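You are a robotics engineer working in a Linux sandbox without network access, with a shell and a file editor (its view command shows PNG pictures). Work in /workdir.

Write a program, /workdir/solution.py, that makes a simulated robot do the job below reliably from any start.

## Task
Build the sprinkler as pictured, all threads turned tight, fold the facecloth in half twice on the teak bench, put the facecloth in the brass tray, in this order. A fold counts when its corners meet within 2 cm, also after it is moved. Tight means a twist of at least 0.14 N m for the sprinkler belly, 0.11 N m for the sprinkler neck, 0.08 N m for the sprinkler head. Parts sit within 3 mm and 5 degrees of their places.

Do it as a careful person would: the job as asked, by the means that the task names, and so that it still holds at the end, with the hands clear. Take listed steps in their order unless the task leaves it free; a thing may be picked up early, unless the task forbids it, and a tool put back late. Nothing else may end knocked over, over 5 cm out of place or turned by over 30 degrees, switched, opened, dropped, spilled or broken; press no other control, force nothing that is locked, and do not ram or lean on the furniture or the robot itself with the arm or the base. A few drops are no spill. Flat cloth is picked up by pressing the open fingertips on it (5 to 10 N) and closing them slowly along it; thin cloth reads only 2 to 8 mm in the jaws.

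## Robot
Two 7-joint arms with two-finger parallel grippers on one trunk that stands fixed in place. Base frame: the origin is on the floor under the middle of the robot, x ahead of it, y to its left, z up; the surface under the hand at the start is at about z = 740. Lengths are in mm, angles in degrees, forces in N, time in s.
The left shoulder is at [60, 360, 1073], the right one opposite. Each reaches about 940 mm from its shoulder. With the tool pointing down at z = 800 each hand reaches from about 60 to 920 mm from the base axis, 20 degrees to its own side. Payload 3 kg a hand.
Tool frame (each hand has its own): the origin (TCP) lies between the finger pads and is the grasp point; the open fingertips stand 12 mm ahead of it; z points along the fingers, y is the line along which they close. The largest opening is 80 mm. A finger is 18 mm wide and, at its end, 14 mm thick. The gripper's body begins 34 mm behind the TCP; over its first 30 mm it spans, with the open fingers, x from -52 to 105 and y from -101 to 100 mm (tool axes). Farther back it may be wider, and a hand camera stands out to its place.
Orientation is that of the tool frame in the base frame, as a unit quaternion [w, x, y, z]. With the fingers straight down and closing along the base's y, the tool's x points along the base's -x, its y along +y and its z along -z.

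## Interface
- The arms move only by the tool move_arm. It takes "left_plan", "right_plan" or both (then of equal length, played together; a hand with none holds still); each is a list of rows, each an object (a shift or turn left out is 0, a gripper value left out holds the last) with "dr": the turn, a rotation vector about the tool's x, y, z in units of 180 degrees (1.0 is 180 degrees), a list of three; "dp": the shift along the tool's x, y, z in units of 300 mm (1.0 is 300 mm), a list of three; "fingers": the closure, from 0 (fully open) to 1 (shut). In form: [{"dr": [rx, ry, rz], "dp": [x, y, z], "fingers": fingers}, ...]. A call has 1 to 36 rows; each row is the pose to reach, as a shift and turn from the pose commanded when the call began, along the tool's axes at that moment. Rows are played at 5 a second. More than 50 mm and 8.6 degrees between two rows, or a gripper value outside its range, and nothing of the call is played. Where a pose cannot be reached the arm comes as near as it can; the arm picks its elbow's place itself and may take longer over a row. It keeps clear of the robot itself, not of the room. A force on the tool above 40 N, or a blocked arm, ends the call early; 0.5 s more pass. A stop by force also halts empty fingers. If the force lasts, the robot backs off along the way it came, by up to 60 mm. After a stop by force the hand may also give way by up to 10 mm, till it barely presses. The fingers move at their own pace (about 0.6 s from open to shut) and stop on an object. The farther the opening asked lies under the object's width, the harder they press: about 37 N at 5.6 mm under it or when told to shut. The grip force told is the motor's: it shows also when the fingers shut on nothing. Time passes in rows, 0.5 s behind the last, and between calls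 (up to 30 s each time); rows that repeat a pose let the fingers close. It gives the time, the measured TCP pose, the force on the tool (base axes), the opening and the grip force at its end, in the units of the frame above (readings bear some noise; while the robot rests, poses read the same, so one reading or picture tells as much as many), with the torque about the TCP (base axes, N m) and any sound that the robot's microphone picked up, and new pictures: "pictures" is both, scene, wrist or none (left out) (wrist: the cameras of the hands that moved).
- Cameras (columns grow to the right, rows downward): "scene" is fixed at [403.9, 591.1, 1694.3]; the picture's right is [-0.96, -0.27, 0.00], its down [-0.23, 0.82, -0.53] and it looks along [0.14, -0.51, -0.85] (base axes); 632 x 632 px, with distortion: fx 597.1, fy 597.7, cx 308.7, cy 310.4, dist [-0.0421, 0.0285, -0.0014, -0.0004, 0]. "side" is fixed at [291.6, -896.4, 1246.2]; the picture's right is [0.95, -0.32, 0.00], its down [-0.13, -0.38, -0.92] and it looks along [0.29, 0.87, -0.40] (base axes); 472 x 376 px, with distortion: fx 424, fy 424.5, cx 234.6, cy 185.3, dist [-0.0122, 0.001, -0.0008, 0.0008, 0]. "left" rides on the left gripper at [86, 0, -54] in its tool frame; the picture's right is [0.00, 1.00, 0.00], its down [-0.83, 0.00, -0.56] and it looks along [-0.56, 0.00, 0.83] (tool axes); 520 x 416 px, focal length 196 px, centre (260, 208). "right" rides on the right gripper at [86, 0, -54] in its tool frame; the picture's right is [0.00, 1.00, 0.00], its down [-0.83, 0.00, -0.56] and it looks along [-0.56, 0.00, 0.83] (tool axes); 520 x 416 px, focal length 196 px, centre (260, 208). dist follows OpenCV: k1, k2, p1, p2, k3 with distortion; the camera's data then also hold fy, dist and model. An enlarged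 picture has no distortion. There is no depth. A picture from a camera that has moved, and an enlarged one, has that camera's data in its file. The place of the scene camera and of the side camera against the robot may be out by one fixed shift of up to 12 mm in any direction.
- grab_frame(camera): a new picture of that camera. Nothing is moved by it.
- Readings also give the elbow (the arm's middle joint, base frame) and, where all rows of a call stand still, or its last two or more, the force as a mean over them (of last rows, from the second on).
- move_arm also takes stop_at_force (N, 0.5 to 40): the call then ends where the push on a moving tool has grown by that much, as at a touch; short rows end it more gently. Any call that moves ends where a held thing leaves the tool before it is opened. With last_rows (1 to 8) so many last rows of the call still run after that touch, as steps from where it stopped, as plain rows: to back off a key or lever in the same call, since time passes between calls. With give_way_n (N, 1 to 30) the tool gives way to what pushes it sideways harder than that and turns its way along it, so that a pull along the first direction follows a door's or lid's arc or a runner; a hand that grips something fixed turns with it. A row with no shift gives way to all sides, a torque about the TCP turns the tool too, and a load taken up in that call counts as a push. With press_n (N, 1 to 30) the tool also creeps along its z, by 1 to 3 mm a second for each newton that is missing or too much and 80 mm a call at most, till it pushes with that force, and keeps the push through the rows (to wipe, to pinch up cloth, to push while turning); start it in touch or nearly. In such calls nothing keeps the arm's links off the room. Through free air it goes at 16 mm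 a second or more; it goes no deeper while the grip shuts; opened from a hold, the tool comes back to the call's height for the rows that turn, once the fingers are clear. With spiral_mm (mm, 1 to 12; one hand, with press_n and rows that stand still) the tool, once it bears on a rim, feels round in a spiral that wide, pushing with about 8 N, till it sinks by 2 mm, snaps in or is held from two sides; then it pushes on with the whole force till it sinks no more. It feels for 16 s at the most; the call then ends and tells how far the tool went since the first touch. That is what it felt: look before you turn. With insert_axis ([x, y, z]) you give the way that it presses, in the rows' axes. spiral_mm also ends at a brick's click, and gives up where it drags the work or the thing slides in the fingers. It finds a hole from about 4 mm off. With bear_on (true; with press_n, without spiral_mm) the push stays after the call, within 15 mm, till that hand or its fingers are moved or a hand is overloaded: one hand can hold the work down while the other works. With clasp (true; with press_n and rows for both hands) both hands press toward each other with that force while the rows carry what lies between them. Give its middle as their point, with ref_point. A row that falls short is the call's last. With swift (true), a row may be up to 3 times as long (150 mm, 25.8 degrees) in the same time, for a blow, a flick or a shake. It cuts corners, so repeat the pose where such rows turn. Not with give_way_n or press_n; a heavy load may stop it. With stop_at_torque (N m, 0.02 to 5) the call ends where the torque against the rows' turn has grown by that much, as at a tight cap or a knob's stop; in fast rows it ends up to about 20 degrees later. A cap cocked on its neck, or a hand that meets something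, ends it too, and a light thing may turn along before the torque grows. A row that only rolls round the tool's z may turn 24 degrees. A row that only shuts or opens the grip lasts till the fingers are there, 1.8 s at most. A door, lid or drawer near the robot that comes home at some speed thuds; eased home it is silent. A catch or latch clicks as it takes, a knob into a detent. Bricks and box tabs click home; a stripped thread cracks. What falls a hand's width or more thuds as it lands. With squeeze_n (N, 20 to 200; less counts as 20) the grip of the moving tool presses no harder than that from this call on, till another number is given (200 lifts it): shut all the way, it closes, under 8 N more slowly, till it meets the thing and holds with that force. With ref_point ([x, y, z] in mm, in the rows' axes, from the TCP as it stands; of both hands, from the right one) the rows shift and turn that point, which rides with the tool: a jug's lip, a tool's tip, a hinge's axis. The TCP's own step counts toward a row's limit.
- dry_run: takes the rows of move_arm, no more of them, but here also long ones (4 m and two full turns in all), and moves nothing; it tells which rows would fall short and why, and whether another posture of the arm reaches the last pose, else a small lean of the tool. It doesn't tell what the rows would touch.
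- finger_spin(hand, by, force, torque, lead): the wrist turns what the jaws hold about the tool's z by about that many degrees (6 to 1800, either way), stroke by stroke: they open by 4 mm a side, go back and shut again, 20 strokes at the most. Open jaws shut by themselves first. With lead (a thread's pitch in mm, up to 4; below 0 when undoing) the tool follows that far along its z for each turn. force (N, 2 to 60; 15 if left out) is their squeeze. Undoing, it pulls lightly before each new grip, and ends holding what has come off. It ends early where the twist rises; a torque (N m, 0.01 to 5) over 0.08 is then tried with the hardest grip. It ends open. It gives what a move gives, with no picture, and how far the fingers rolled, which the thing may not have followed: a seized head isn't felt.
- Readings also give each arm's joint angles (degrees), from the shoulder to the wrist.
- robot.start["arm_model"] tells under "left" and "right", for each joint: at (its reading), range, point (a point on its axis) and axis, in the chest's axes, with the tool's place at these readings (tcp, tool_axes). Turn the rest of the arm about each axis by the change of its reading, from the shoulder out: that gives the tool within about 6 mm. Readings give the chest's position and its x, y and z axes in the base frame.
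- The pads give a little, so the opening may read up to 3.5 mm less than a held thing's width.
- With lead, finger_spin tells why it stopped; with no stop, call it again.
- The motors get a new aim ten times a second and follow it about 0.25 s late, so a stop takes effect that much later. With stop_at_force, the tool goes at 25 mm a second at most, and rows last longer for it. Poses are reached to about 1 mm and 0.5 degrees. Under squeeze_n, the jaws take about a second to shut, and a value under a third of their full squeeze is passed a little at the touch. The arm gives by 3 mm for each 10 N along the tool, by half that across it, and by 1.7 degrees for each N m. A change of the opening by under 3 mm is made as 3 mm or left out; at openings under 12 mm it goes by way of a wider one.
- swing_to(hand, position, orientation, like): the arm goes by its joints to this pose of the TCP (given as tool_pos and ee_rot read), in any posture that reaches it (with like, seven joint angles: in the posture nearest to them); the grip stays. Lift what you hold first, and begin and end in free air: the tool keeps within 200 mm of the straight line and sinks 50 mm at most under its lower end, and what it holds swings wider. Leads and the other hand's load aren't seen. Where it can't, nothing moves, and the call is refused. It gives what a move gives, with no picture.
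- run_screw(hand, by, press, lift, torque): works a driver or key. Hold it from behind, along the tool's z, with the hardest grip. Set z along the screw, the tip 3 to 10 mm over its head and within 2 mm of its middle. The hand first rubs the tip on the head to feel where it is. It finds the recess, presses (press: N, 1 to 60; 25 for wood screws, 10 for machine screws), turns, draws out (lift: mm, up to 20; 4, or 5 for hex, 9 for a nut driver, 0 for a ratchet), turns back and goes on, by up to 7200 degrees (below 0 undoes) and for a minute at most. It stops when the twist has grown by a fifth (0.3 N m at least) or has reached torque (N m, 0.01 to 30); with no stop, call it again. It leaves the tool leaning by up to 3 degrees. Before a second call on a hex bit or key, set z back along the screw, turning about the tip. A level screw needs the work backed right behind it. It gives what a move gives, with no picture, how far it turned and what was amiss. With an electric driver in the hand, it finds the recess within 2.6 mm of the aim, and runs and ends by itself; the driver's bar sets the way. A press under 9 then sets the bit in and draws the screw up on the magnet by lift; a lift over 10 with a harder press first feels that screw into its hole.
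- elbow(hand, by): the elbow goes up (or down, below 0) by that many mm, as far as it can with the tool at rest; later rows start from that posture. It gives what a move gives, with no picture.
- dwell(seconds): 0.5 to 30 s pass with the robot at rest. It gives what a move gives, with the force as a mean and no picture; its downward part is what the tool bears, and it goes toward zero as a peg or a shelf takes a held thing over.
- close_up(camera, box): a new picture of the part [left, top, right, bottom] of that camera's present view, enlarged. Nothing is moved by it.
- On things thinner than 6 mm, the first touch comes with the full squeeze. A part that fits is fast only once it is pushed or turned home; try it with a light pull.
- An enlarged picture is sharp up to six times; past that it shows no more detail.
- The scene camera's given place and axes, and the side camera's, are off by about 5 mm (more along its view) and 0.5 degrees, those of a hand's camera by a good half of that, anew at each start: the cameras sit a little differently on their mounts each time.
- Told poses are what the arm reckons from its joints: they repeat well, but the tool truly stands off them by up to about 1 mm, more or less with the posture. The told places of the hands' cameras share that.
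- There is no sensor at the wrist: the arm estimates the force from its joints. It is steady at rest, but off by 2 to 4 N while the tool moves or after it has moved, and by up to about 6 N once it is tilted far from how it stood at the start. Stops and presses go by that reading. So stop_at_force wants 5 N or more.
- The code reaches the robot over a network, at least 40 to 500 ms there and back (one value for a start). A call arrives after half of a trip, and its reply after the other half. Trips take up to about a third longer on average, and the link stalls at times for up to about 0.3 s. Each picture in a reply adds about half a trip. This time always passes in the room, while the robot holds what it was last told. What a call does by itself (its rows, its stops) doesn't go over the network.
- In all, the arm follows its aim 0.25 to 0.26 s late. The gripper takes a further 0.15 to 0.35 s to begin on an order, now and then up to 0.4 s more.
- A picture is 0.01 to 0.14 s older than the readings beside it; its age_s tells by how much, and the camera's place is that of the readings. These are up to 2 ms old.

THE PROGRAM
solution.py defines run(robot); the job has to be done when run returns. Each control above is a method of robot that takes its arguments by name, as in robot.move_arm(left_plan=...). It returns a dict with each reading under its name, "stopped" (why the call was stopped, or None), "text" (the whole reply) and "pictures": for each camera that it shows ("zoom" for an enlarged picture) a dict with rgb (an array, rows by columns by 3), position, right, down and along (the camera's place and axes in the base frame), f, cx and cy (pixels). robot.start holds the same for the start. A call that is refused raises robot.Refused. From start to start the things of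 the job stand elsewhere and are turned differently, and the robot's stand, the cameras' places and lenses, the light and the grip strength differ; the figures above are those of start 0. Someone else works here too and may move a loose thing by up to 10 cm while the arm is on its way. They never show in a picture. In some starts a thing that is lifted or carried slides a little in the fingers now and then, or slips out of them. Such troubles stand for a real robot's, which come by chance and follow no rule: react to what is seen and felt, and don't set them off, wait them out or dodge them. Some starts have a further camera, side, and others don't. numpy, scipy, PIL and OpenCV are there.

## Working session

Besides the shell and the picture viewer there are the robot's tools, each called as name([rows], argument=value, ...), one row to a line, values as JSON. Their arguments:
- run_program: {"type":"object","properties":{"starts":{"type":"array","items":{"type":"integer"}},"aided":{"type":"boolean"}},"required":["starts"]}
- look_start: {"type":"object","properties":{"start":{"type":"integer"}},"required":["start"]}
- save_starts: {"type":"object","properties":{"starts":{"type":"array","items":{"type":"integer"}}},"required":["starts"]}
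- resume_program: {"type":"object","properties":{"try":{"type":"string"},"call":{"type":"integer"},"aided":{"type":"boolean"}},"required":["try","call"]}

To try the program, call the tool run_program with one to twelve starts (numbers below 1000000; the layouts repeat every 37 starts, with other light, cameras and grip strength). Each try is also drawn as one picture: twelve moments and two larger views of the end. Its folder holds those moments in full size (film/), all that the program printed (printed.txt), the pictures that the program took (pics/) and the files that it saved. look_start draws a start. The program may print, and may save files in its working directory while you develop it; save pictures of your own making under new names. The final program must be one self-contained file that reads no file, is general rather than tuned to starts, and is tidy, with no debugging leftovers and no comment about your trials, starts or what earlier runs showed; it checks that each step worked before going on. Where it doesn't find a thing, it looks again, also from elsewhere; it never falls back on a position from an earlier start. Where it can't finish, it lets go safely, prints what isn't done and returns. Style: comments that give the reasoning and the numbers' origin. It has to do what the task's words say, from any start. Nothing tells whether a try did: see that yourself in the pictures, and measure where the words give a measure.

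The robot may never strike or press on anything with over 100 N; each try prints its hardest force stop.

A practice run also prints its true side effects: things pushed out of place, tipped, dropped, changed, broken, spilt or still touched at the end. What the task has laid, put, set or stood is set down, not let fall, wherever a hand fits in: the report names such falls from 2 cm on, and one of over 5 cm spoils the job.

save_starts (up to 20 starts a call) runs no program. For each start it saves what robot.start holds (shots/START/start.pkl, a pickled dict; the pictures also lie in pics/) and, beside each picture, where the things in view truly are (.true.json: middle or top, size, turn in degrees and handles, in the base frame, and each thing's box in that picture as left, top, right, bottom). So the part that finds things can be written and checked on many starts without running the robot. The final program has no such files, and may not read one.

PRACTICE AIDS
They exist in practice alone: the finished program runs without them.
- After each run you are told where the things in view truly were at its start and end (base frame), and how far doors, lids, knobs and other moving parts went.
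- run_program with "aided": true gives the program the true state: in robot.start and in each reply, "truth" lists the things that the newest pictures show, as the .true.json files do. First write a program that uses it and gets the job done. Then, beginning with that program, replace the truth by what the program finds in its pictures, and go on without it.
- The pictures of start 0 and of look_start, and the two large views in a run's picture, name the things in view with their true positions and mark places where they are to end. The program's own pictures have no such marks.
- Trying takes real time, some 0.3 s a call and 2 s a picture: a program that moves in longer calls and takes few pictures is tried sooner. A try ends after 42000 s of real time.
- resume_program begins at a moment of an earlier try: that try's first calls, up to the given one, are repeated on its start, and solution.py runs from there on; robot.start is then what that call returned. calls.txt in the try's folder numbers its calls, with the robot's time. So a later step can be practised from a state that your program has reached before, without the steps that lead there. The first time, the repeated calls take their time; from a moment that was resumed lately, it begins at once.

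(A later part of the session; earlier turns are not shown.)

```bash
cd /workdir && cat tools/p.py | head -30; ls runs/035_start25/pics | tail -22; cat src/70_cloth.py
```

```text
# p.py cols w h run:call[~k0~k1][,call...] ...  newest picture at or before that call (k0..k1 = neighbours) -> v/a.png
import pickle,glob,os,cv2,numpy as np,sys
cols,W,H=map(int,sys.argv[1:4]); ims=[]
for a in sys.argv[4:]:
    run,rest=a.split(':'); d=glob.glob(f'/workdir/runs/{run}')[0]; sh=pickle.load(open(d+'/shots.pkl','rb'))
    fs=sorted([f for f in glob.glob(d+'/pics/*.png') if not os.path.basename(f).startswith('000_')],key=lambda f:int(os.path.basename(f).split('_')[0]))[-len(sh):]
    for t in rest.split(','):
        call,*k=map(int,t.split('~')); i0=([j for j,s in enumerate(sh) if s[0]<=call] or [0])[-1]
        for i in range(i0+(k[0] if k else 0),i0+(k[1] if k else 0)+1):
            c=np.zeros((H,W,3),np.uint8)
            if 0<=i<len(fs):
                im=cv2.imread(fs[i]); s=min(W/im.shape[1],H/im.shape[0]); r=cv2.resize(im,None,fx=s,fy=s,interpolation=cv2.INTER_AREA if s<1 else cv2.INTER_CUBIC)[:H,:W]; c[:r.shape[0],:r.shape[1]]=r
                cv2.putText(c,f'{os.path.basename(d).replace("start","")} #{sh[i][0]}',(3,12),0,0.42,(0,255,255),1)
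            ims.append(c)
while len(ims)%cols: ims.append(ims[0]*0)
cv2.imwrite('/workdir/v/a.png',np.vstack([np.hstack(ims[i:i+cols]) for i in range(0,len(ims),cols)]))
140_zoom.json
140_zoom.png
142_zoom.json
142_zoom.png
150_right.json
150_right.png
153_right.json
153_right.png
157_zoom.json
157_zoom.png
159_zoom.json
159_zoom.png
164_right.json
164_right.png
172_right.json
172_right.png
176_right.json
176_right.png
181_zoom.json
181_zoom.png
183_zoom.json
183_zoom.png


# ---------------------------------------------------------------- the facecloth in pictures
CLOTH_LONG, CLOTH_SHORT, CLOTH_THICK = 397.0, 280.0, 5.0  # measured from pictures
HEM_HUE = np.array([-0.22, 0.33])

Corner = namedtuple('Corner', 'tip way clear')  # `way` is the bearing that the tip points along


def cloth_measure(view):
    """Above 0 on the cloth, pink or white; below 0 on teak, brass, the floor and the green table."""
    red, blue = tint(view).transpose(2, 0, 1)
    return np.clip(np.minimum(blue - 0.22 - 0.55 * np.maximum(red + 0.1, 0), red + 0.36) / 0.08, -1, 1)


def pink_measure(view):
    """Above 0 on the pink alone, even against the red floor; 0 where glare leaves no hue."""
    red, blue = view.hue.transpose(2, 0, 1)
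    pink = np.clip(np.minimum(red + blue - 0.28, 2 * blue + 0.25) / 0.12, -1, 1)
    return np.where(view.rgb[..., 0] > 250, np.maximum(pink, 0), pink)


def largest_patch(mask):
    labels = ndimage.label(ndimage.binary_opening(mask, iterations=2))[0]
    return labels == np.bincount(labels.ravel(), minlength=2)[1:].argmax() + 1


def wedge(first, last, size):
    """Weights, on a grid of 1.5 mm, just inside and just outside the angle between two bearings."""
    near = Chart([-45] * 2, [46] * 2, 1.5).points(0.0)
    outside = (near @ np.transpose([heading(first - 90), heading(last + 90)])).max(-1)
    weight = np.abs(outside) * np.exp(-0.5 * ((outside / 3.5) ** 2 + (norm(near) / size) ** 2))
    return [np.float32(part / part.sum()) for part in (weight * (outside < 0), weight * (outside > 0))]


def find_corner(view, chart, allowed, ways, white=0.0):
    """The clearest right angle in the outline of cloth that lies flat on the bench.

    `white` is the weight given to a white hem in the corner: a fold can look like a corner too.
    """
    level = BENCH + CLOTH_THICK / 2
    drawn = chart.draw([view], cloth_measure, level)
    hem = chart.draw([view], lambda view: likeness(tint(view), HEM_HUE), level)
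    corners = []
    for way in ways:
        inner, outer = wedge(way + 135, way + 225, 22)
        clear = cv2.filter2D(drawn, -1, (inner - outer) / 2)
        score = allowed * (clear + white * cv2.filter2D(hem, -1, inner)) / (1 + white / 2)
        i, j = np.unravel_index(score.argmax(), score.shape)
        corners.append(Corner(np.array([chart.x[i], chart.y[j], BENCH]), way, score[i, j]))
    return max(corners, key=lambda corner: corner.clear)


class Hanging:
    """The cloth under the right hand, drawn on the upright plane through the pinch along x."""
    STEP, WIDE = 1.5, 180

    def __init__(self, view, pinch):
        self.view, self.pinch = view, pinch
        down, across = np.mgrid[0:580:self.STEP, -self.WIDE:self.WIDE:self.STEP]
        pixels = view.project(pinch[:3] + across[..., None] * heading(0) - down[..., None] * UP)
        drawn = np.float32(sample(np.float32(pink_measure(view)), pixels) * view.shows(pixels))
        self.length = down[largest_patch(drawn > 0.2)].max(initial=0)
        # The corner's long edge runs up to the pinch; its short one runs inward and down.
        fits = []
        for slope in (5, 20, 35):
            kernel = np.subtract(*wedge(194, 270 + slope, 20)) / 2
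            fits.append(np.where(across > 0, cv2.filter2D(drawn, -1, kernel),
                                 cv2.filter2D(drawn, -1, kernel[:, ::-1])))
        # A straight edge fits by half. The blur allows for the cloth's swaying as it is turned.
        tips = np.clip((np.max(fits, axis=0) - 0.55) / 0.35, 0, 1)
        beyond = ndimage.distance_transform_edt(drawn < -0.2) * self.STEP
        self.votes = np.float32(cv2.GaussianBlur(ndimage.maximum_filter(tips, 3), (0, 0), 1.2)
                                - np.clip((beyond - 5) / 15, 0, 1))

    def vote(self, points):
        """Up to 1 for points of the hand's frame that show as a tip; down to -1 off the cloth."""
        camera = self.view.place - self.pinch[:3]
        rays = Rotation.from_euler('z', self.pinch[3], degrees=True).apply(points) - camera
        x, _, z = (camera - rays * camera[1] / rays[:, 1:2]).T
        return sample(self.votes, np.c_[x + self.WIDE, -z] / self.STEP)


def find_hanging_corner(hangings):
    """The far end of the long edge, as the hand's frame has it, and the votes for it.

    The cloth turns with the hand much as one body. The edge's length, less what the pinch takes
    up, tells its end from the bulges of the folds, which hang higher or lower.
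    """
    angle, out, edge = np.mgrid[-180:180:3.0, 50:131:3.0, 336:393:2.0].reshape(3, -1)
    points = heading(angle) * out[:, None] - np.sqrt(edge ** 2 - out ** 2)[:, None] * UP
    votes = sum(hanging.vote(points) for hanging in hangings)
    return points[votes.argmax()], votes.max()


def find_facing_corner(view, pinch, tip):
    """Finds that corner again once it faces the camera, where it stands pink against pink.

    Returns its place, and above 0 if its lit flap runs off toward +x, the other side being the
    cloth's dark inside. The long edge shows as a step in brightness that ends at the corner.
    """
    bearings = np.arange(50.0, 131.0)
    tips = heading(bearings) * norm(tip[:2]) + tip[2] * UP
    shares = np.r_[np.linspace(0.90, 0.99, 12), np.linspace(1.04, 1.10, 8)]  # of the way down
    lines = pinch + shares[:, None, None] * tips
    sides = [view.project(lines + [x, 0, 0]) for x in (4, -4)]
    plus, minus = (sample(view.light, side) for side in sides)
    inside = np.minimum(*(sample(np.float32(pink_measure(view)), side) for side in sides)) >= 0
    step = ((plus - minus) * np.where(inside, 1.0, 0.3))[:12].mean(0)
    score = (np.abs(step) - 0.5 * np.abs((plus - minus)[12:].mean(0))) * np.exp(-0.5 * ((bearings - 90) / 40) ** 2)
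    return pinch + tips[score.argmax()], step[score.argmax()]


class Edge:
    """A straight edge on the bench, with axes along it, across it to its right, and up."""

    def __init__(self, start, end):
        self.start, self.length = at_height(start, BENCH), norm((end - start)[:2])
        self.yaw = bearing(end - start)
        self.axes = np.array([heading(self.yaw), heading(self.yaw - 90), UP])

    def at(self, along, across, height=0.0):
        return self.start + np.stack(np.broadcast_arrays(along, across, height), -1) @ self.axes


def measure_piece(view, edge, width, height):
    """The four corners of the folded cloth that lies along an edge, and how well it fills them.

    The corners come as (along, across): both on the edge's own side, then both on the other.
    """
    along, across = np.mgrid[-50:edge.length + 50:1.0, -50:width + 50:1.0]
    pixels = view.project(edge.at(along, across, height))
    cloth = largest_patch(sample(np.float32(cloth_measure(view)), pixels) * view.shows(pixels) > 0)
    if cloth.sum() < edge.length * width / 2:
        raise Mishap('the cloth was not where it had been laid')
    cells = np.c_[along[cloth], across[cloth]]
    corners = []
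    for way in np.array([(-1, -1), (1, -1), (-1, 1), (1, 1)]):
        # Each corner is where the two edges near it meet; its very tip may be round.
        outward = cells * way
        near = outward[(outward > outward[outward.sum(1).argmax()] - 45).all(1)]
        corners.append(np.percentile(near, 99, axis=0) * way)
    corners = np.array(corners)
    return corners, len(cells) / cv2.contourArea(np.float32(corners[[0, 1, 3, 2]]))
```

```bash
cd /workdir && cat src/00_head.py src/10_arms.py src/20_view.py dev.py
```

```text
"""Builds the sprinkler, folds the facecloth twice and lays it in the brass tray.

Lengths are in mm, angles in degrees, forces in N, all in the robot's base frame.
"""
import copy
import itertools
from collections import namedtuple

import cv2
import numpy as np
from scipy import ndimage, optimize, spatial
from scipy.spatial.transform import Rotation

BENCH = 740.0  # height of the bench top, as the task gives it
UP = np.array([0.0, 0.0, 1.0])


class Mishap(Exception):
    """A step did not turn out as planned; the caller looks again and has another go."""


# ---------------------------------------------------------------- geometry
# A pose is [x, y, z, yaw, pitch, roll]. With all angles 0 the fingers point down, close along
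# the base's y, and the hand's camera is on the robot's side. Yaw is the hand's heading; it is
# never wrapped, so that it also tells how far the wrist is wound. A positive pitch leans the
# hand's body toward its heading and raises the camera.
FINGERS_DOWN = np.diag([-1.0, 1.0, -1.0])


def pose_at(point, yaw=0.0, pitch=0.0, roll=0.0):
    return np.array([*point, yaw, pitch, roll], float)


def axes_of(pose):
    """The tool's x, y and z as columns; also for an array of poses."""
    return Rotation.from_euler('ZYX', pose[..., 3:], degrees=True).as_matrix() @ FINGERS_DOWN


def shifted(pose, shift):
    return pose + np.r_[shift, 0.0, 0.0, 0.0]


def backed(pose, distance):
    """The pose drawn back along its own fingers."""
    return shifted(pose, -distance * axes_of(pose)[:, 2])


def at_height(thing, z):
    """A point or a pose, brought to another height."""
    return np.r_[thing[:2], z, thing[3:]]


def norm(v):
    return np.linalg.norm(v, axis=-1)


def unit(v):
    return v / np.maximum(norm(v), 1e-9)[..., None]


def heading(degrees):
    angle = np.radians(degrees)
    return np.stack([np.cos(angle), np.sin(angle), 0 * angle], -1)


def bearing(v):
    return np.degrees(np.arctan2(v[1], v[0]))


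def wrap(degrees):
    return (degrees + 180) % 360 - 180


def steps_through(ways, stride=40.0, turn=8.0):
    """Cuts the legs between waypoints into even steps. Each waypoint has one pose a hand."""
    steps = []
    for a, b in zip(ways, ways[1:]):
        d = np.atleast_2d(b - a)
        count = int(np.ceil(max(norm(d[:, :3]).max() / stride,
                                (norm(d[:, 3:5]) + np.abs(d[:, 5])).max() / turn, 1)))
        steps += [a + (b - a) * k / count for k in range(1, count + 1)]
    return np.array(steps)


# ---------------------------------------------------------------- the arms
HANDS = ('left', 'right')
WIDE_OPEN = 80.0
GIVE = 0.3  # mm that the arm gives along the tool for each newton, as the task gives it


def closure(opening):
    return float(np.clip(1 - opening / WIDE_OPEN, 0, 1))


class Arms:
    """Moves the hands by poses in the base frame and keeps the newest readings."""

    def __init__(self, robot):
        self.robot = robot
        self.reply = robot.start
        self.yaw_near = dict.fromkeys(HANDS, 0.0)
        self.chain = {hand: Chain(robot.start, hand) for hand in HANDS}

    def pose(self, hand):
        w, x, y, z = self.reply[hand + '_ee_rot']
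        turn = Rotation.from_quat([x, y, z, w]) * Rotation.from_matrix(FINGERS_DOWN)
        yaw, pitch, roll = turn.as_euler('ZYX', degrees=True)
        yaw = self.yaw_near[hand] + wrap(yaw - self.yaw_near[hand])
        return pose_at(self.reply[hand + '_tool_pos'], yaw, pitch, roll)

    def joints(self, hand):
        return np.array(self.reply[hand + '_joint angles'], float)

    def width(self, hand):
        return self.reply[hand + '_grip_width']

    def push(self, hand):
        """How hard the tool presses along its fingers."""
        return -axes_of(self.pose(hand))[:, 2] @ self.reply[hand + '_contact_force']

    def rows(self, hand, poses, opening=None):
        """Poses as rows of move_arm, which count from the present pose along the tool's axes."""
        now = self.pose(hand)
        axes = axes_of(now)
        shifts = (poses[:, :3] - now[:3]) @ axes / 300
        turns = Rotation.from_matrix(axes.T @ axes_of(poses)).as_rotvec() / np.pi
        for before, turn in zip(turns, turns[1:]):
            if norm(turn - before) > 1:  # past half a turn a rotation vector flips over
                turn -= 2 * unit(turn)
        grip = {} if opening is None else {'fingers': closure(opening)}
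        return [{'dp': p.tolist(), 'dr': r.tolist(), **grip} for p, r in zip(shifts, turns)]

    def play(self, plans, **options):
        """One call of move_arm. Returns whether it ran to its end."""
        self.reply = self.robot.move_arm(**{hand + '_plan': rows for hand, rows in plans.items()},
                                         **options)
        return not self.reply['stopped']

    def glide(self, ways, opening=None, stride=40.0, turn=8.0, **options):
        """Takes one hand or both through their waypoints. Returns whether they got there."""
        hands = list(ways)
        points = np.array([[self.pose(hand), *ways[hand]] for hand in hands]).swapaxes(0, 1)
        steps = steps_through(points, stride, turn)
        for first in range(0, len(steps), 36):
            part = steps[first:first + 36]
            plans = {hand: self.rows(hand, part[:, k], opening) for k, hand in enumerate(hands)}
            self.yaw_near.update({hand: part[len(part) // 2, k, 3] for k, hand in enumerate(hands)})
            if not self.play(plans, **options):
                return False
            # A row out of reach ends the call without a stop being told.
            miss = np.array([self.pose(hand) for hand in hands]) - part[-1]
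            if norm(miss[:, :3]).max() > 12 or np.abs(miss[:, 4]).max() > 4:
                return False
        return True

    def move_all(self, ways, **options):
        if not self.glide(ways, **options):
            raise Mishap(self.reply['stopped'] or 'a pose was out of reach')

    def move(self, hand, *ways, **options):
        self.move_all({hand: ways}, **options)

    def settle(self, hand, pose):
        """Moves, then makes up for what the arm fell short by."""
        self.move(hand, pose)
        if norm((self.pose(hand) - pose)[:3]) > 0.3:
            self.move(hand, pose)

    def feel(self, hand, *ways, stride=5.0):
        """Moves slowly and stops at a touch. Returns whether something was touched."""
        # The force reads up to 4 N off in motion, so 6 N is the lightest sure touch.
        return not self.glide({hand: ways}, stride=stride, stop_at_force=6)

    def grip(self, hands, opening, **options):
        self.play({hand: [{'fingers': closure(opening)}] * 3 for hand in hands}, **options)

    def advance(self, hand, distance):
        """Shifts the tool along its fingers, or back for a distance below 0."""
        count = int(abs(distance) // 30) + 1
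        return self.play({hand: [{'dp': [0, 0, distance * k / count / 300]}
                                 for k in range(1, count + 1)]})

    def roll(self, hand, angle, pace=22.0, **options):
        """Turns a hand that points down about its fingers; above 0 is clockwise from above."""
        count = int(np.ceil(abs(angle) / pace))
        self.yaw_near[hand] = self.pose(hand)[3] - angle / 2
        return self.play({hand: [{'dr': [0, 0, angle * k / count / 180]}
                                 for k in range(1, count + 1)]}, **options)

    def ease(self, hand):
        """Takes back the push that a pressing call leaves on."""
        self.advance(hand, -GIVE * max(self.push(hand) - 1, 0))

    def raise_elbow(self, hand):
        """Move by move the elbow drifts to one side; this brings it back over the arm."""
        points = self.chain[hand].forward(self.joints(hand))[0]
        if abs((points[3] - points[0]) @ unit(np.cross(points[4] - points[0], UP))) > 60:
            self.reply = self.robot.elbow(hand=hand, by=100)

    def unwind(self, hand):
        """Takes the posture that the arm had at the start; the hand stays where it is."""
        self.raise_elbow(hand)
        self.reply = self.robot.swing_to(
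            hand=hand, position=self.reply[hand + '_tool_pos'],
            orientation=self.reply[hand + '_ee_rot'], like=self.chain[hand].told.tolist())

    def reaches(self, hand, *ways):
        """Whether the arm could follow these waypoints from its present posture."""
        steps = steps_through([self.pose(hand), *ways], stride=400, turn=45)
        reply = self.robot.dry_run(**{hand + '_plan': self.rows(hand, steps[:36])})
        return 'short' not in reply['text']


# ---------------------------------------------------------------- pictures
# The hands' cameras as the task gives them: place and axes in the tool frame, size and lens.
CAMERA_PLACE = np.array([86.0, 0.0, -54.0])
CAMERA_AXES = np.array([[0, 1, 0], [-0.8267, 0, -0.5626], [-0.5626, 0, 0.8267]]).T
CAMERA_SIZE = np.array([520.0, 416.0])
CAMERA_F = 196.0


def hand_blocks(opening):
    """The hand as boxes in the tool frame, each by its lowest and its highest corner.

    Finger tips and body are the task's figures; the rest was measured from pictures.
    """
    blocks = [((-33, -101, -100), (33, 101, -34)),  # body
              ((-52, -45, -100), (98, 45, -45)), ((0, -45, -100), (105, 45, -57)),  # the camera
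              ((-86, -24, -158), (0, 24, -105))]  # the handle on the wrist
    for side in (-1, 1):
        for wide, thick, back, front in ((9, 14, -12, 12), (11, 27, -34, -10)):
            y = sorted((side * opening / 2, side * (opening / 2 + thick)))
            blocks.append(((-wide, y[0], back), (wide, y[1], front)))
    return np.array(blocks, float)


def sample(image, pixels):
    """The image at fractional pixels, given in an array of any shape."""
    flat = pixels.reshape(-1, 2).astype(np.float32)
    rows = -(-len(flat) // 4096)  # cv2.remap takes no side over 32767
    grid = np.resize(flat, (rows, min(len(flat), 4096), 2))
    values = cv2.remap(image, grid, None, cv2.INTER_LINEAR, borderMode=cv2.BORDER_REPLICATE)
    depth = image.shape[2:]
    return values.reshape(-1, *depth)[:len(flat)].reshape(pixels.shape[:-1] + depth)


class View:
    """A picture of a hand's camera with its geometry. Pixel centres lie on whole numbers."""

    def __init__(self, picture, mount, opening):
        self.rgb = picture['rgb']
        self.told_place = np.array(picture['position'], float)
        self.told_axes = np.array([picture['right'], picture['down'], picture['along']], float).T
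        self.f = picture['f']
        self.centre = np.array([picture['cx'], picture['cy']]) - 0.5
        self.remount(mount)
        smooth = cv2.GaussianBlur(self.rgb.astype(np.float32), (0, 0), 0.9)
        # Brightness counts less than hue for edges: polished metal is full of highlights.
        self.lab = cv2.cvtColor(smooth / 255, cv2.COLOR_RGB2Lab) * np.float32([0.7, 1, 1])
        # Ratios of the channels do not change with the light's strength; 8 tames dark grain.
        red, green, blue = np.log(smooth + 8).transpose(2, 0, 1)
        self.hue = np.dstack([red - green, blue - green])
        self.light = green
        self.free = self.past_the_hand(opening)

    def past_the_hand(self, opening):
        """1 where the picture shows the room and 0 where the hand's own fingers or body are."""
        free = np.ones(self.rgb.shape[:2], np.uint8)
        blocks = hand_blocks(opening) + np.array([-2.5, 2.5])[:, None]
        for block in np.delete(blocks, [1, 2, 3], axis=0):
            local = (np.array(list(itertools.product(*block.T))) - CAMERA_PLACE) @ CAMERA_AXES
            pixels = self.centre + self.f * local[:, :2] / np.maximum(local[:, 2:], 5.0)
            cv2.fillConvexPoly(free, cv2.convexHull(pixels.astype(np.int32)), 0)
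        free[[0, -1]] = free[:, [0, -1]] = 0
        return free

    def remount(self, mount):
        """Corrects the told pose by a shift (mm) and a turn (radians) in the camera's axes."""
        self.place = self.told_place + self.told_axes @ mount[:3]
        self.axes = self.told_axes @ Rotation.from_rotvec(mount[3:]).as_matrix()

    def project(self, points):
        local = (points - self.place) @ self.axes
        return self.centre + self.f * local[..., :2] / np.maximum(local[..., 2:], 1.0)

    def rays(self, pixels):
        flat = (pixels - self.centre) / self.f
        return unit(flat @ self.axes[:, :2].T + self.axes[:, 2])

    def on_level(self, pixels, z):
        rays = self.rays(pixels)
        return self.place + rays * (z - self.place[2]) / np.minimum(rays[..., 2:], -1e-3)

    def shows(self, pixels):
        return sample(self.free, pixels) > 0

    def scale(self, point):
        """Pixels to the mm at that point."""
        return self.f / ((point - self.place) @ self.axes[:, 2])


class Eyes:
    """Takes pictures with the hands' cameras."""

    def __init__(self, arms):
        self.arms = arms
        self.mount = {hand: np.zeros(6) for hand in HANDS}

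    def whole(self, hand):
        picture = self.arms.robot.grab_frame(camera=hand)['pictures'][hand]
        return View(picture, self.mount[hand], self.arms.width(hand))

    def closer(self, hand, points, tiles=1):
        """An enlarged picture that holds these points, put together from tiles by tiles."""
        pose = self.arms.pose(hand)
        local = ((points - pose[:3]) @ axes_of(pose) - CAMERA_PLACE) @ CAMERA_AXES
        pixels = CAMERA_SIZE / 2 + CAMERA_F * local[:, :2] / np.maximum(local[:, 2:], 1.0)
        # Past six times a picture shows no more. Sizes of 10 by 8 keep the tiles on whole pixels.
        share = np.clip((np.ptp(pixels, axis=0) / CAMERA_SIZE).max(), 1 / 6, 1)
        tile = np.array([10, 8]) * min(np.ceil(share * 52 / tiles), 52 // tiles)
        corner = (pixels.min(0) + pixels.max(0) - tile * tiles) / 2
        corner = np.clip(corner, 0, CAMERA_SIZE - tile * tiles).round()
        pictures = [[self.arms.robot.close_up(
            camera=hand, box=[*map(float, corner + tile * (i, j)), *map(float, corner + tile * (i + 1, j + 1))]
        )['pictures']['zoom'] for i in range(tiles)] for j in range(tiles)]
        rgb = np.vstack([np.hstack([picture['rgb'] for picture in row]) for row in pictures])
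        return View({**pictures[0][0], 'rgb': rgb}, self.mount[hand], self.arms.width(hand))


# ---- dev hooks
import builtins, pickle, time
SPY=None
def fmt(a):
    if isinstance(a,Part):
        t=SPY.truth.get(a.shape.name) if SPY else None
        e=' err%s/%d'%(fmt(a.at(SH0[a.shape.name].height/2)-t['centre']),t['tilt']) if t else ''
        return '%s%s t%.0f az%.0f%s'%(a.shape.name,fmt(a.centre.round()),a.tilt,bearing(a.axis),e)
    if isinstance(a,(np.ndarray,list,tuple)): return '['+' '.join(fmt(x) for x in a)+']'
    if isinstance(a,(float,np.floating)): return ('%.2f'%a if abs(a)<1 else '%.1f'%a).rstrip('0').rstrip('.')
    return str(a)
SH0={s.name:s for s in (FOOT,BELLY,THIMBLE,NECK,COLLAR,HEAD)}
def log(*a):
    with open('log.txt','a') as f: builtins.print('%4.0f'%(SPY.t if SPY else 0),'#%d'%(SPY.n if SPY else 0),*map(fmt,a),file=f)
def print(*a):
    log('PRINT',*a); builtins.print(*a)
def extra(r):
    std=('time_s','left_','right_','chest','left joints','right joints','stops so far','head pan','hardest press')
    return [l[:200] for l in r['text'].split('\n') if not l.startswith(std)]
class Spy:
    def __init__(s,robot):
        global SPY; SPY=s
        s.robot=robot; s.start=robot.start; s.Refused=robot.Refused; s.truth={}; s.shots=[]; s.moves=[]; s.tag=''; s.t=0; s.n=0; s.w=80; s.note(robot.start)
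    def note(s,r):
        s.t=r.get('time_s') or s.t; s.w={h:r.get(h+'_grip_width') for h in HANDS} if r.get('left_grip_width') is not None else s.w
        for t in r.get('truth') or []: s.truth[t['name'].split()[-1] if t['name']!='towel tray' else 'towel']=t
    def __getattr__(s,name):
        f=getattr(s.robot,name)
        def call(**kw):
            r=f(**kw); s.note(r); s.n+=1
            if name in('grab_frame','close_up'):
                for p in r['pictures'].values():
                    s.shots.append((s.n,{k:v for k,v in p.items() if k!='rgb'},dict(s.truth),s.w.get(kw['camera'],80)))
            elif name!='dry_run':
                s.moves.append((s.n,name,kw,{k:v for k,v in r.items() if k not in('pictures','truth')}))
                e=[x for x in extra(r) if 'changed by as much' not in x and x.strip()]
                if e: log('   !',e)
            return r
        return call
    def dump(s): pickle.dump(s.shots,open('shots.pkl','wb')); pickle.dump(({k:v for k,v in s.start.items() if k!='pictures'},s.moves),open('moves.pkl','wb'))
def guarded(f):
    def run(robot):
        R=Spy(robot)
        try: f(R)
        except Exception:
            import traceback; log(traceback.format_exc())
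        finally: R.dump()
    return run
def true_room(A,T):
    L=Layout.__new__(Layout); b=T['board']; t=T['tray']; l=T['leaflet']; B=T['bench']['top']
    L.board=Oblong(b['centre'],b['yaw']+90,BOARD_SIZE); L.tray=Oblong(t['centre'],t['yaw']+90,TRAY_SIZE)
    L.leaflet=Oblong(np.array(l['centre'])-83*heading(l['yaw']+90),l['yaw']+90,(30,420)); L.front=B[0]-399; L.wall=B[1]+650
    room=Room(L,A.chain); room.parts['foot']=stack_at(np.array(T['foot']['centre']),5)
    return room
def true_corners(tag='',camera='scene'):
    SPY.truth.pop('facecloth',None)
    for c in (camera,'right','left'):
        SPY.grab_frame(camera=c)
        if 'facecloth' in SPY.truth: break
    t=SPY.truth['facecloth']; C=np.array(t['own_corners'],float)
    if tag: log(tag,C.round(),'open',t['lies_open'],'top',t['top_z'])
    return C
HEAPS=np.array([[704,-246,515,-354],[684,-247,483,-332],[725,-187,582,-333],[737,-280,624,-464],[649,-425,464,-555],[651,-269,481,-411],[630,-316,434,-398],[771,-332,567,-401],[662,-291,469,-396],[814,-305,614,-367],[679,-233,563,-405],[587,-252,380,-331],[612,-318,495,-483],[701,-219,527,-353],[646,-187,477,-335],[635,-211,490,-341],[603,-316,468,-459],[609,-222,429,-343],[666,-256,469,-328],[687,-291,504,-419],[729,-224,544,-341],[755,-194,563,-284],[718,-334,538,-450],[616,-169,452,-315],[733,-302,622,-501],[670,-261,484,-370],[592,-218,425,-359],[631,-246,483,-403],[731,-375,546,-491],[688,-211,517,-330],[621,-198,430,-288],[665,-201,556,-398],[627,-328,454,-451],[684,-203,540,-345],[735,-326,571,-472],[774,-217,584,-333],[764,-239,589,-365]])
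def layout_index(C): return int(norm(HEAPS-np.r_[C[1][:2],C[3][:2]]).argmin())
```

```bash
cd /workdir && python tools/p.py 4 480 384 035_start25:100~-1~0,115~-1~0 035_start24:103~-1~0,118~-1~0 035_start23:97~-1~0,112~-1~0
```

```text
(no output)
```

View /workdir/v/a.png

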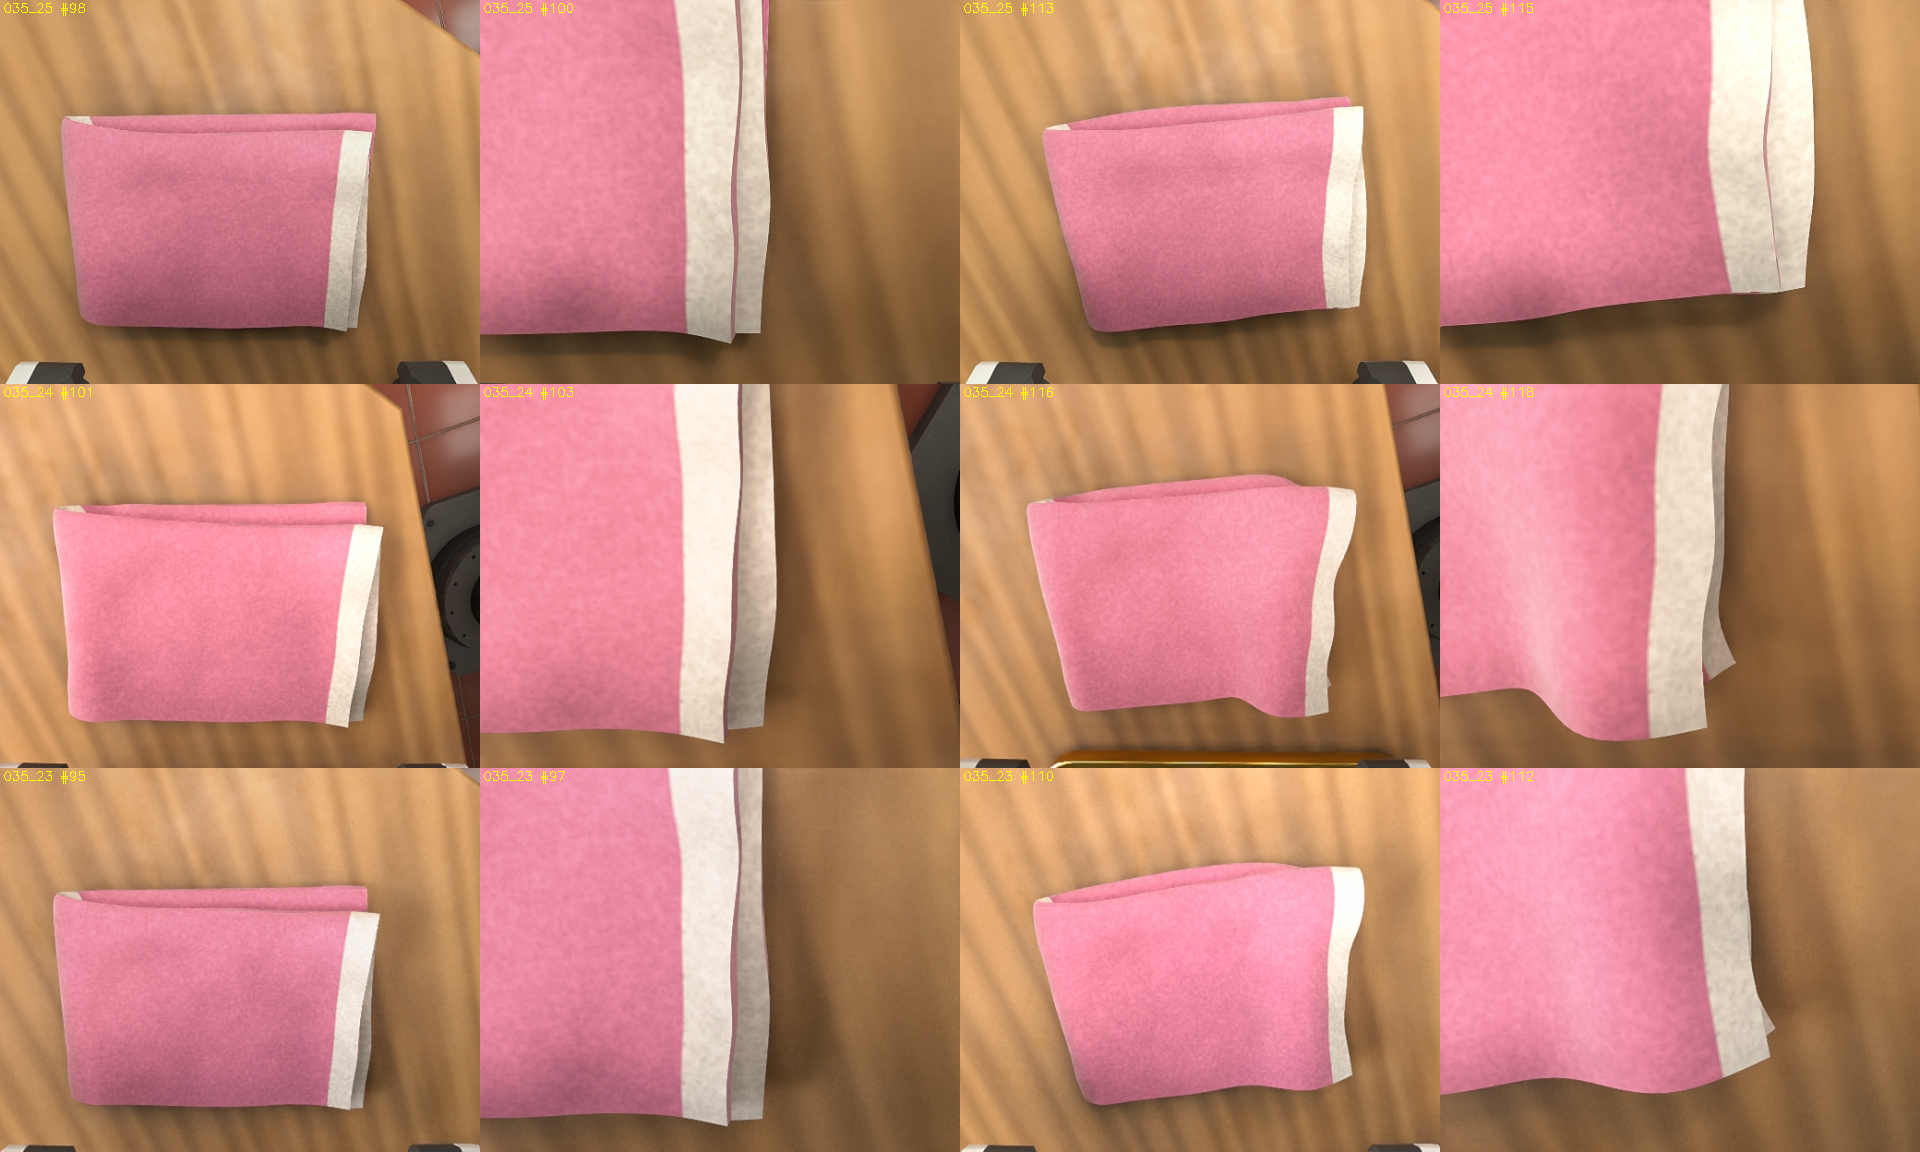

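```bash
cd /workdir && sed -n '/#84 /,$p' runs/035_start28/log.txt | cut -c6-150 | head -30; sed -n '/#33 /,$p' runs/035_start9/log.txt | cut -c6-150; python tools/p.py 6 320 256 035_start28:97~-1~2,119~-1~0 035_start9:40~-1~0,54~0~2,79~0~2 035_start3:104~0~1,126~-1~1
```

```text
#84    ! [stopped in row 5 (right hand): the held thing left the tool; the commanded pose is now the measured one]
#84   pinched right 16.8 w 28.3 0.9
#84 PRINT Facecloth: the pinch missed a layer
#91   heap 11198 [449 -251.5 740] 120 0.74
#93   corner [468 -249 740] 114 0.87
#96   pressed right 16.8
#97   pinched right 17.3 w 6.1 10.5
#102   short 385.5
#106   length 385.5
#106 PRINT Facecloth: it did not hang by one corner
#113   heap 17789 [483.5 -365.5 740] 132 1
#115   corner [487.5 -364.5 740] 135 1
#118   pressed right 17.4
#119   pinched right 17.2 w 6.5 10.2
#124   short 402
#128   length 396
#128 PRINT Facecloth: it did not hang by one corner
#33   hang 4 [27 113 -354.4] 372 3.3
#37   facing [31.1 108.6 -354.4] 0.28
#37    T catch 2 [-85 -32 -9]
#40   caught 0
#40 PRINT Facecloth: the left hand did not catch the corner alone
#47   heap 12955 [740 -490 740] -90 0.94
#49   corner [723 -480 740] -84 0.69
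#53   pressed right 29.3
#54   pinched right 28.6 w 15.4 45.4
#59   short 291
#63   length 294
#63 PRINT Facecloth: it did not hang by one corner
#67   unwound [7.1 -3.9 -7 119.8 -0.3 64.2 -0.1] [590.4 359.7 1092.8 -0.46 0.11 -0.23]
#72   heap 16315 [753.5 -485.5 740] -114 0.81
#74   corner [748.5 -466.5 740] -105 0.35
#78   pressed right 23.8
#79   pinched right 23.9 w 12 44
#84   short 222
#88   length 222
#88 PRINT Facecloth: it did not hang by one corner
```

View /workdir/v/a.png

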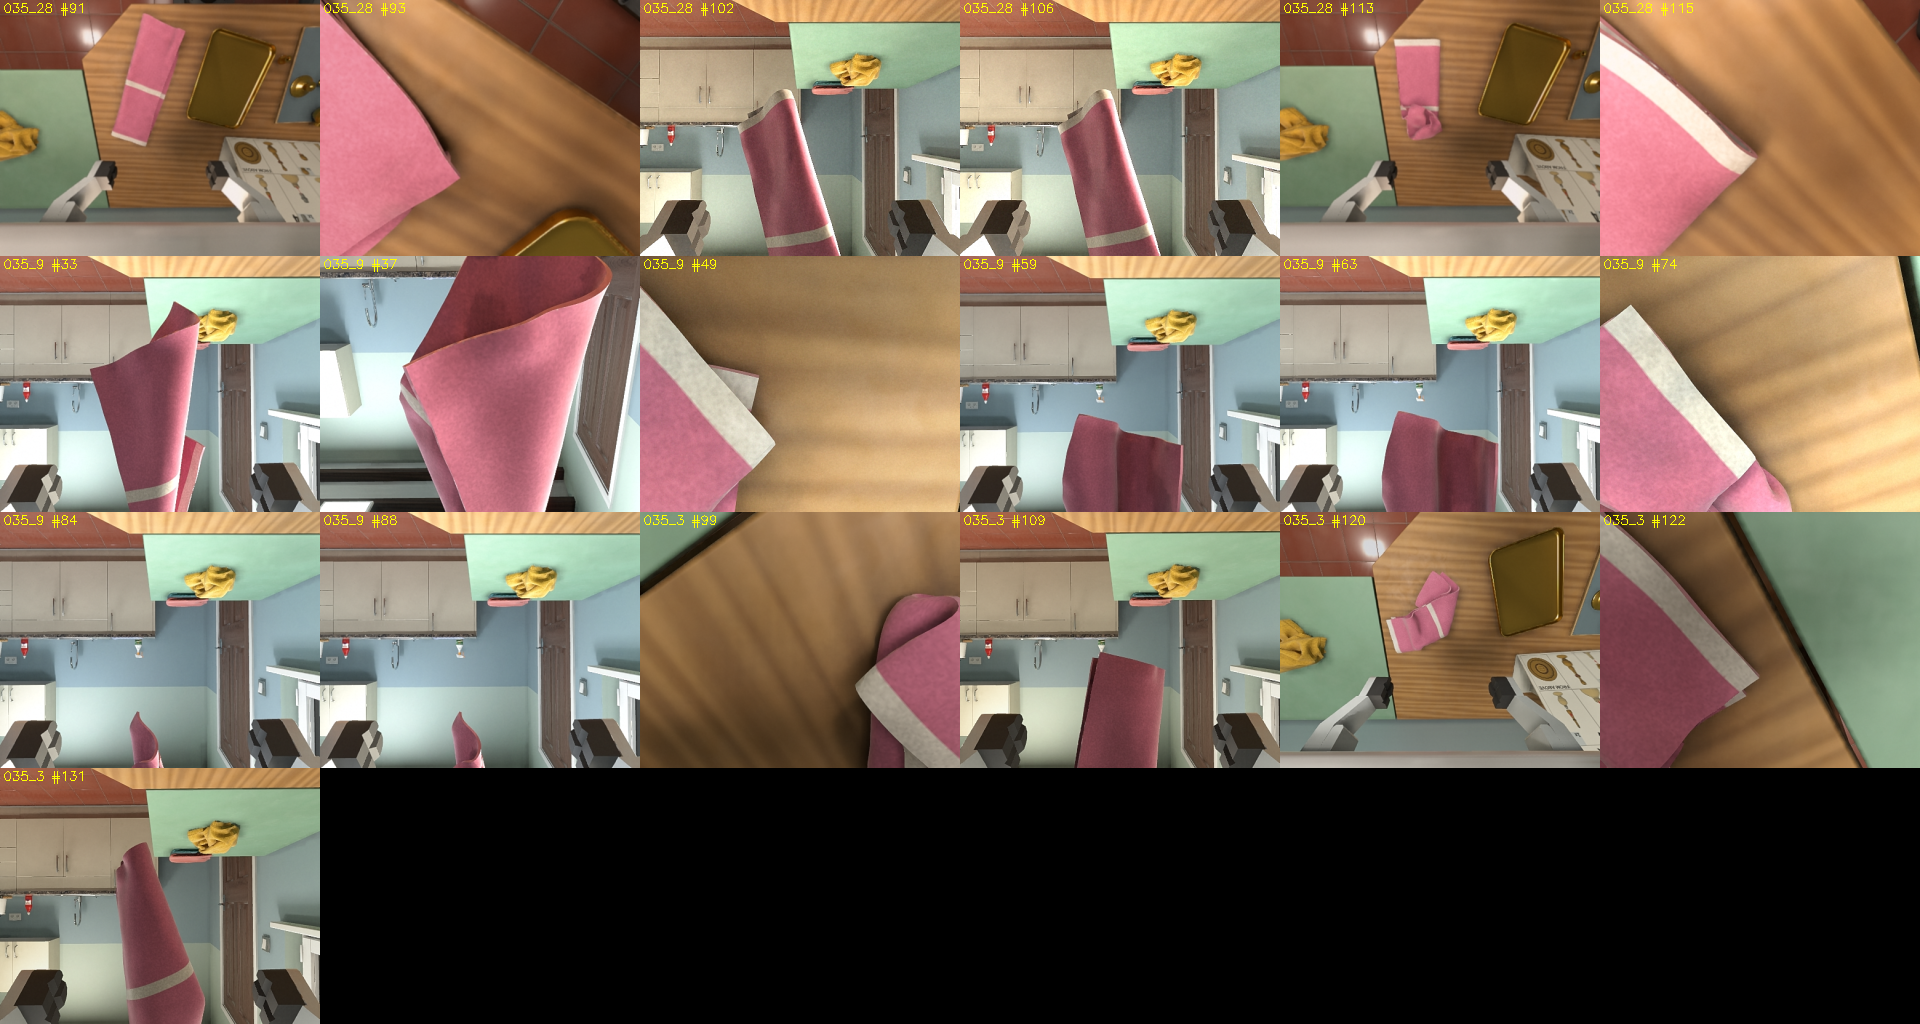

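```bash
cd /workdir && for s in 28 3 10 24 35; do echo == $s; grep -E " tail|piece|T hung|pinched left" runs/035_start$s/log.txt | cut -c6-170 | head -$([ $s = 3 ] && echo 16 || echo 8); done; python tools/p.py 6 320 256 035_start28:72~-1~0,75~0~3 035_start3:188~-1~0,191~0~3 035_start3:78~-1~0,81~0~3 035_start9:47 035_start3:96,120
```

```text
== 28
#54   tail [19.2 5.3 0] [413.7 33.3 0] 395.4 1.1 -1.9 0.97 0.98
#54    T tail [[396 1 5] [394 201 3] [53 263 -15] [-2 2 4]] e1 200 267 max 444 open 0.79 top 32
#59   pinched left 15.7 w 5.3 7.9
#65    T hung [[394 15 290] [392 34 46] [-2 41 54] [2 15 287]] e1 19 26 max 397 open 0.15 top 309
#69   tail [9.5 31.1 0] [389.7 24.5 0] 380.3 -1 2 0.9 0.84
#69    T tail [[382 104 116] [384 4 10] [-5 19 3] [-8 100 113]] e1 100 80 max 404 open 0.51 top 133
#75   piece [[-24 -9] [392 3] [-20 130] [390 135]] 1 L [416 410] W [139 132]
#75    T piece [[381 11 11] [385 3 3] [-4 20 3] [-10 1 24]] e1 9 20 max 394 open 0.52 top 25
== 3
#60   tail [21.3 -6.7 0] [414.8 23.3 0] 394.7 1.4 -1.6 0.99 0.98
#60    T tail [[397 1 4] [387 138 13] [-0 202 8] [-2 4 3]] e1 137 198 max 444 open 0.82 top 19
#65   pinched left 16.4 w 4.3 20.7
#71    T hung [[393 13 285] [390 47 43] [-3 45 54] [3 17 288]] e1 34 29 max 397 open 0.15 top 306
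#75   tail [-0.76 20.5 0] [394.3 19.6 0] 395.1 2.9 2.9 0.98 0.98
#75    T tail [[396 109 114] [397 5 8] [-1 3 3] [1 111 117]] e1 103 108 max 411 open 0.53 top 131
#81   piece [[-16 4] [403 4] [-7 138] [407 136]] 1 L [419 414] W [134 132]
#81    T piece [[389 20 11] [397 5 7] [-1 3 3] [0 13 12]] e1 17 9 max 398 open 0.52 top 28
#170   tail [17.6 13.8 0] [412.5 43.3 0] 396.1 1.3 -1.7 0.98 0.98
#170    T tail [[396 2 3] [389 102 23] [1 126 9] [-0 3 3]] e1 100 122 max 414 open 0.71 top 26
#175   pinched left 15.5 w 4.3 21.8
#181    T hung [[395 12 287] [385 34 44] [-2 54 60] [4 16 289]] e1 24 38 max 399 open 0.16 top 309
#185   tail [11.8 28.7 0] [391.6 25.4 0] 379.8 5.5 2.5 0.87 0.96
#185    T tail [[383 102 115] [382 7 12] [0 25 3] [-13 101 116]] e1 95 77 max 406 open 0.51 top 131
#191   piece [[-21 -8] [394 4] [-25 126] [388 139]] 1 L [415 413] W [134 135]
#191    T piece [[383 24 11] [383 6 10] [-1 21 3] [-8 0 21]] e1 17 22 max 391 open 0.51 top 27
== 10
#54   tail [21.7 -10 0] [417.8 27 0] 397.8 2.3 -0.66 0.98 0.99
#54    T tail [[400 2 5] [397 208 3] [41 270 -22] [1 4 4]] e1 206 269 max 448 open 0.82 top 36
#59   pinched left 15.9 w 4.4 7.2
#65    T hung [[392 15 285] [400 43 45] [7 47 26] [10 16 295]] e1 29 31 max 393 open 0.18 top 298
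#69   tail [5.3 -2.4 0] [399.6 3.3 0] 394.4 0.84 0.84 0.97 0.96
#69    T tail [[389 125 115] [396 7 7] [2 4 3] [5 133 123]] e1 118 128 max 411 open 0.58 top 128
#75   piece [[-12 5] [400 5] [-12 144] [410 137]] 1 L [412 422] W [139 132]
#75    T piece [[383 11 12] [397 7 3] [1 4 3] [-3 16 16]] e1 14 12 max 400 open 0.52 top 24
== 24
#63   tail [13.5 2.6 0] [409.9 18.7 0] 396.8 2.3 -3.7 0.98 0.97
#63    T tail [[399 1 5] [391 147 9] [2 184 9] [-0 2 3]] e1 146 182 max 436 open 0.82 top 19
#68   pinched left 15.6 w 6.4 4.3
#74    T hung [[396 14 287] [392 24 44] [-3 24 53] [4 14 287]] e1 11 12 max 399 open 0.13 top 308
#78   tail [-2.9 27.7 0] [392.4 18.7 0] 395.4 4.7 -1.3 0.97 0.98
#78    T tail [[395 111 115] [398 4 6] [-1 1 3] [3 102 114]] e1 107 101 max 410 open 0.53 top 132
#84   piece [[-13 2] [397 4] [-6 136] [405 134]] 1 L [410 411] W [134 130]
#84    T piece [[389 7 10] [398 4 3] [-1 1 3] [-1 7 13]] e1 9 7 max 399 open 0.52 top 23
== 35
#62   tail [24.1 -7.7 0] [415.8 26.1 0] 393.2 -1.1 -1.1 0.98 0.97
#62    T tail [[395 1 4] [393 205 3] [49 261 -17] [-2 4 4]] e1 204 261 max 443 open 0.79 top 36
#67   pinched left 15.2 w 6 5.8
#73    T hung [[387 15 286] [388 52 48] [-1 73 50] [8 16 289]] e1 37 58 max 392 open 0.21 top 302
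#77   tail [1.4 13.3 0] [389.1 18.3 0] 387.7 3.7 3.7 0.97 0.96
#77    T tail [[389 111 116] [391 6 8] [-2 3 3] [7 117 118]] e1 105 115 max 405 open 0.54 top 131
#83   piece [[-17 3] [394 3] [-13 136] [402 133]] 1 L [411 415] W [133 130]
#83    T piece [[378 7 11] [392 6 3] [-2 2 3] [-8 8 3]] e1 13 9 max 400 open 0.52 top 24
```

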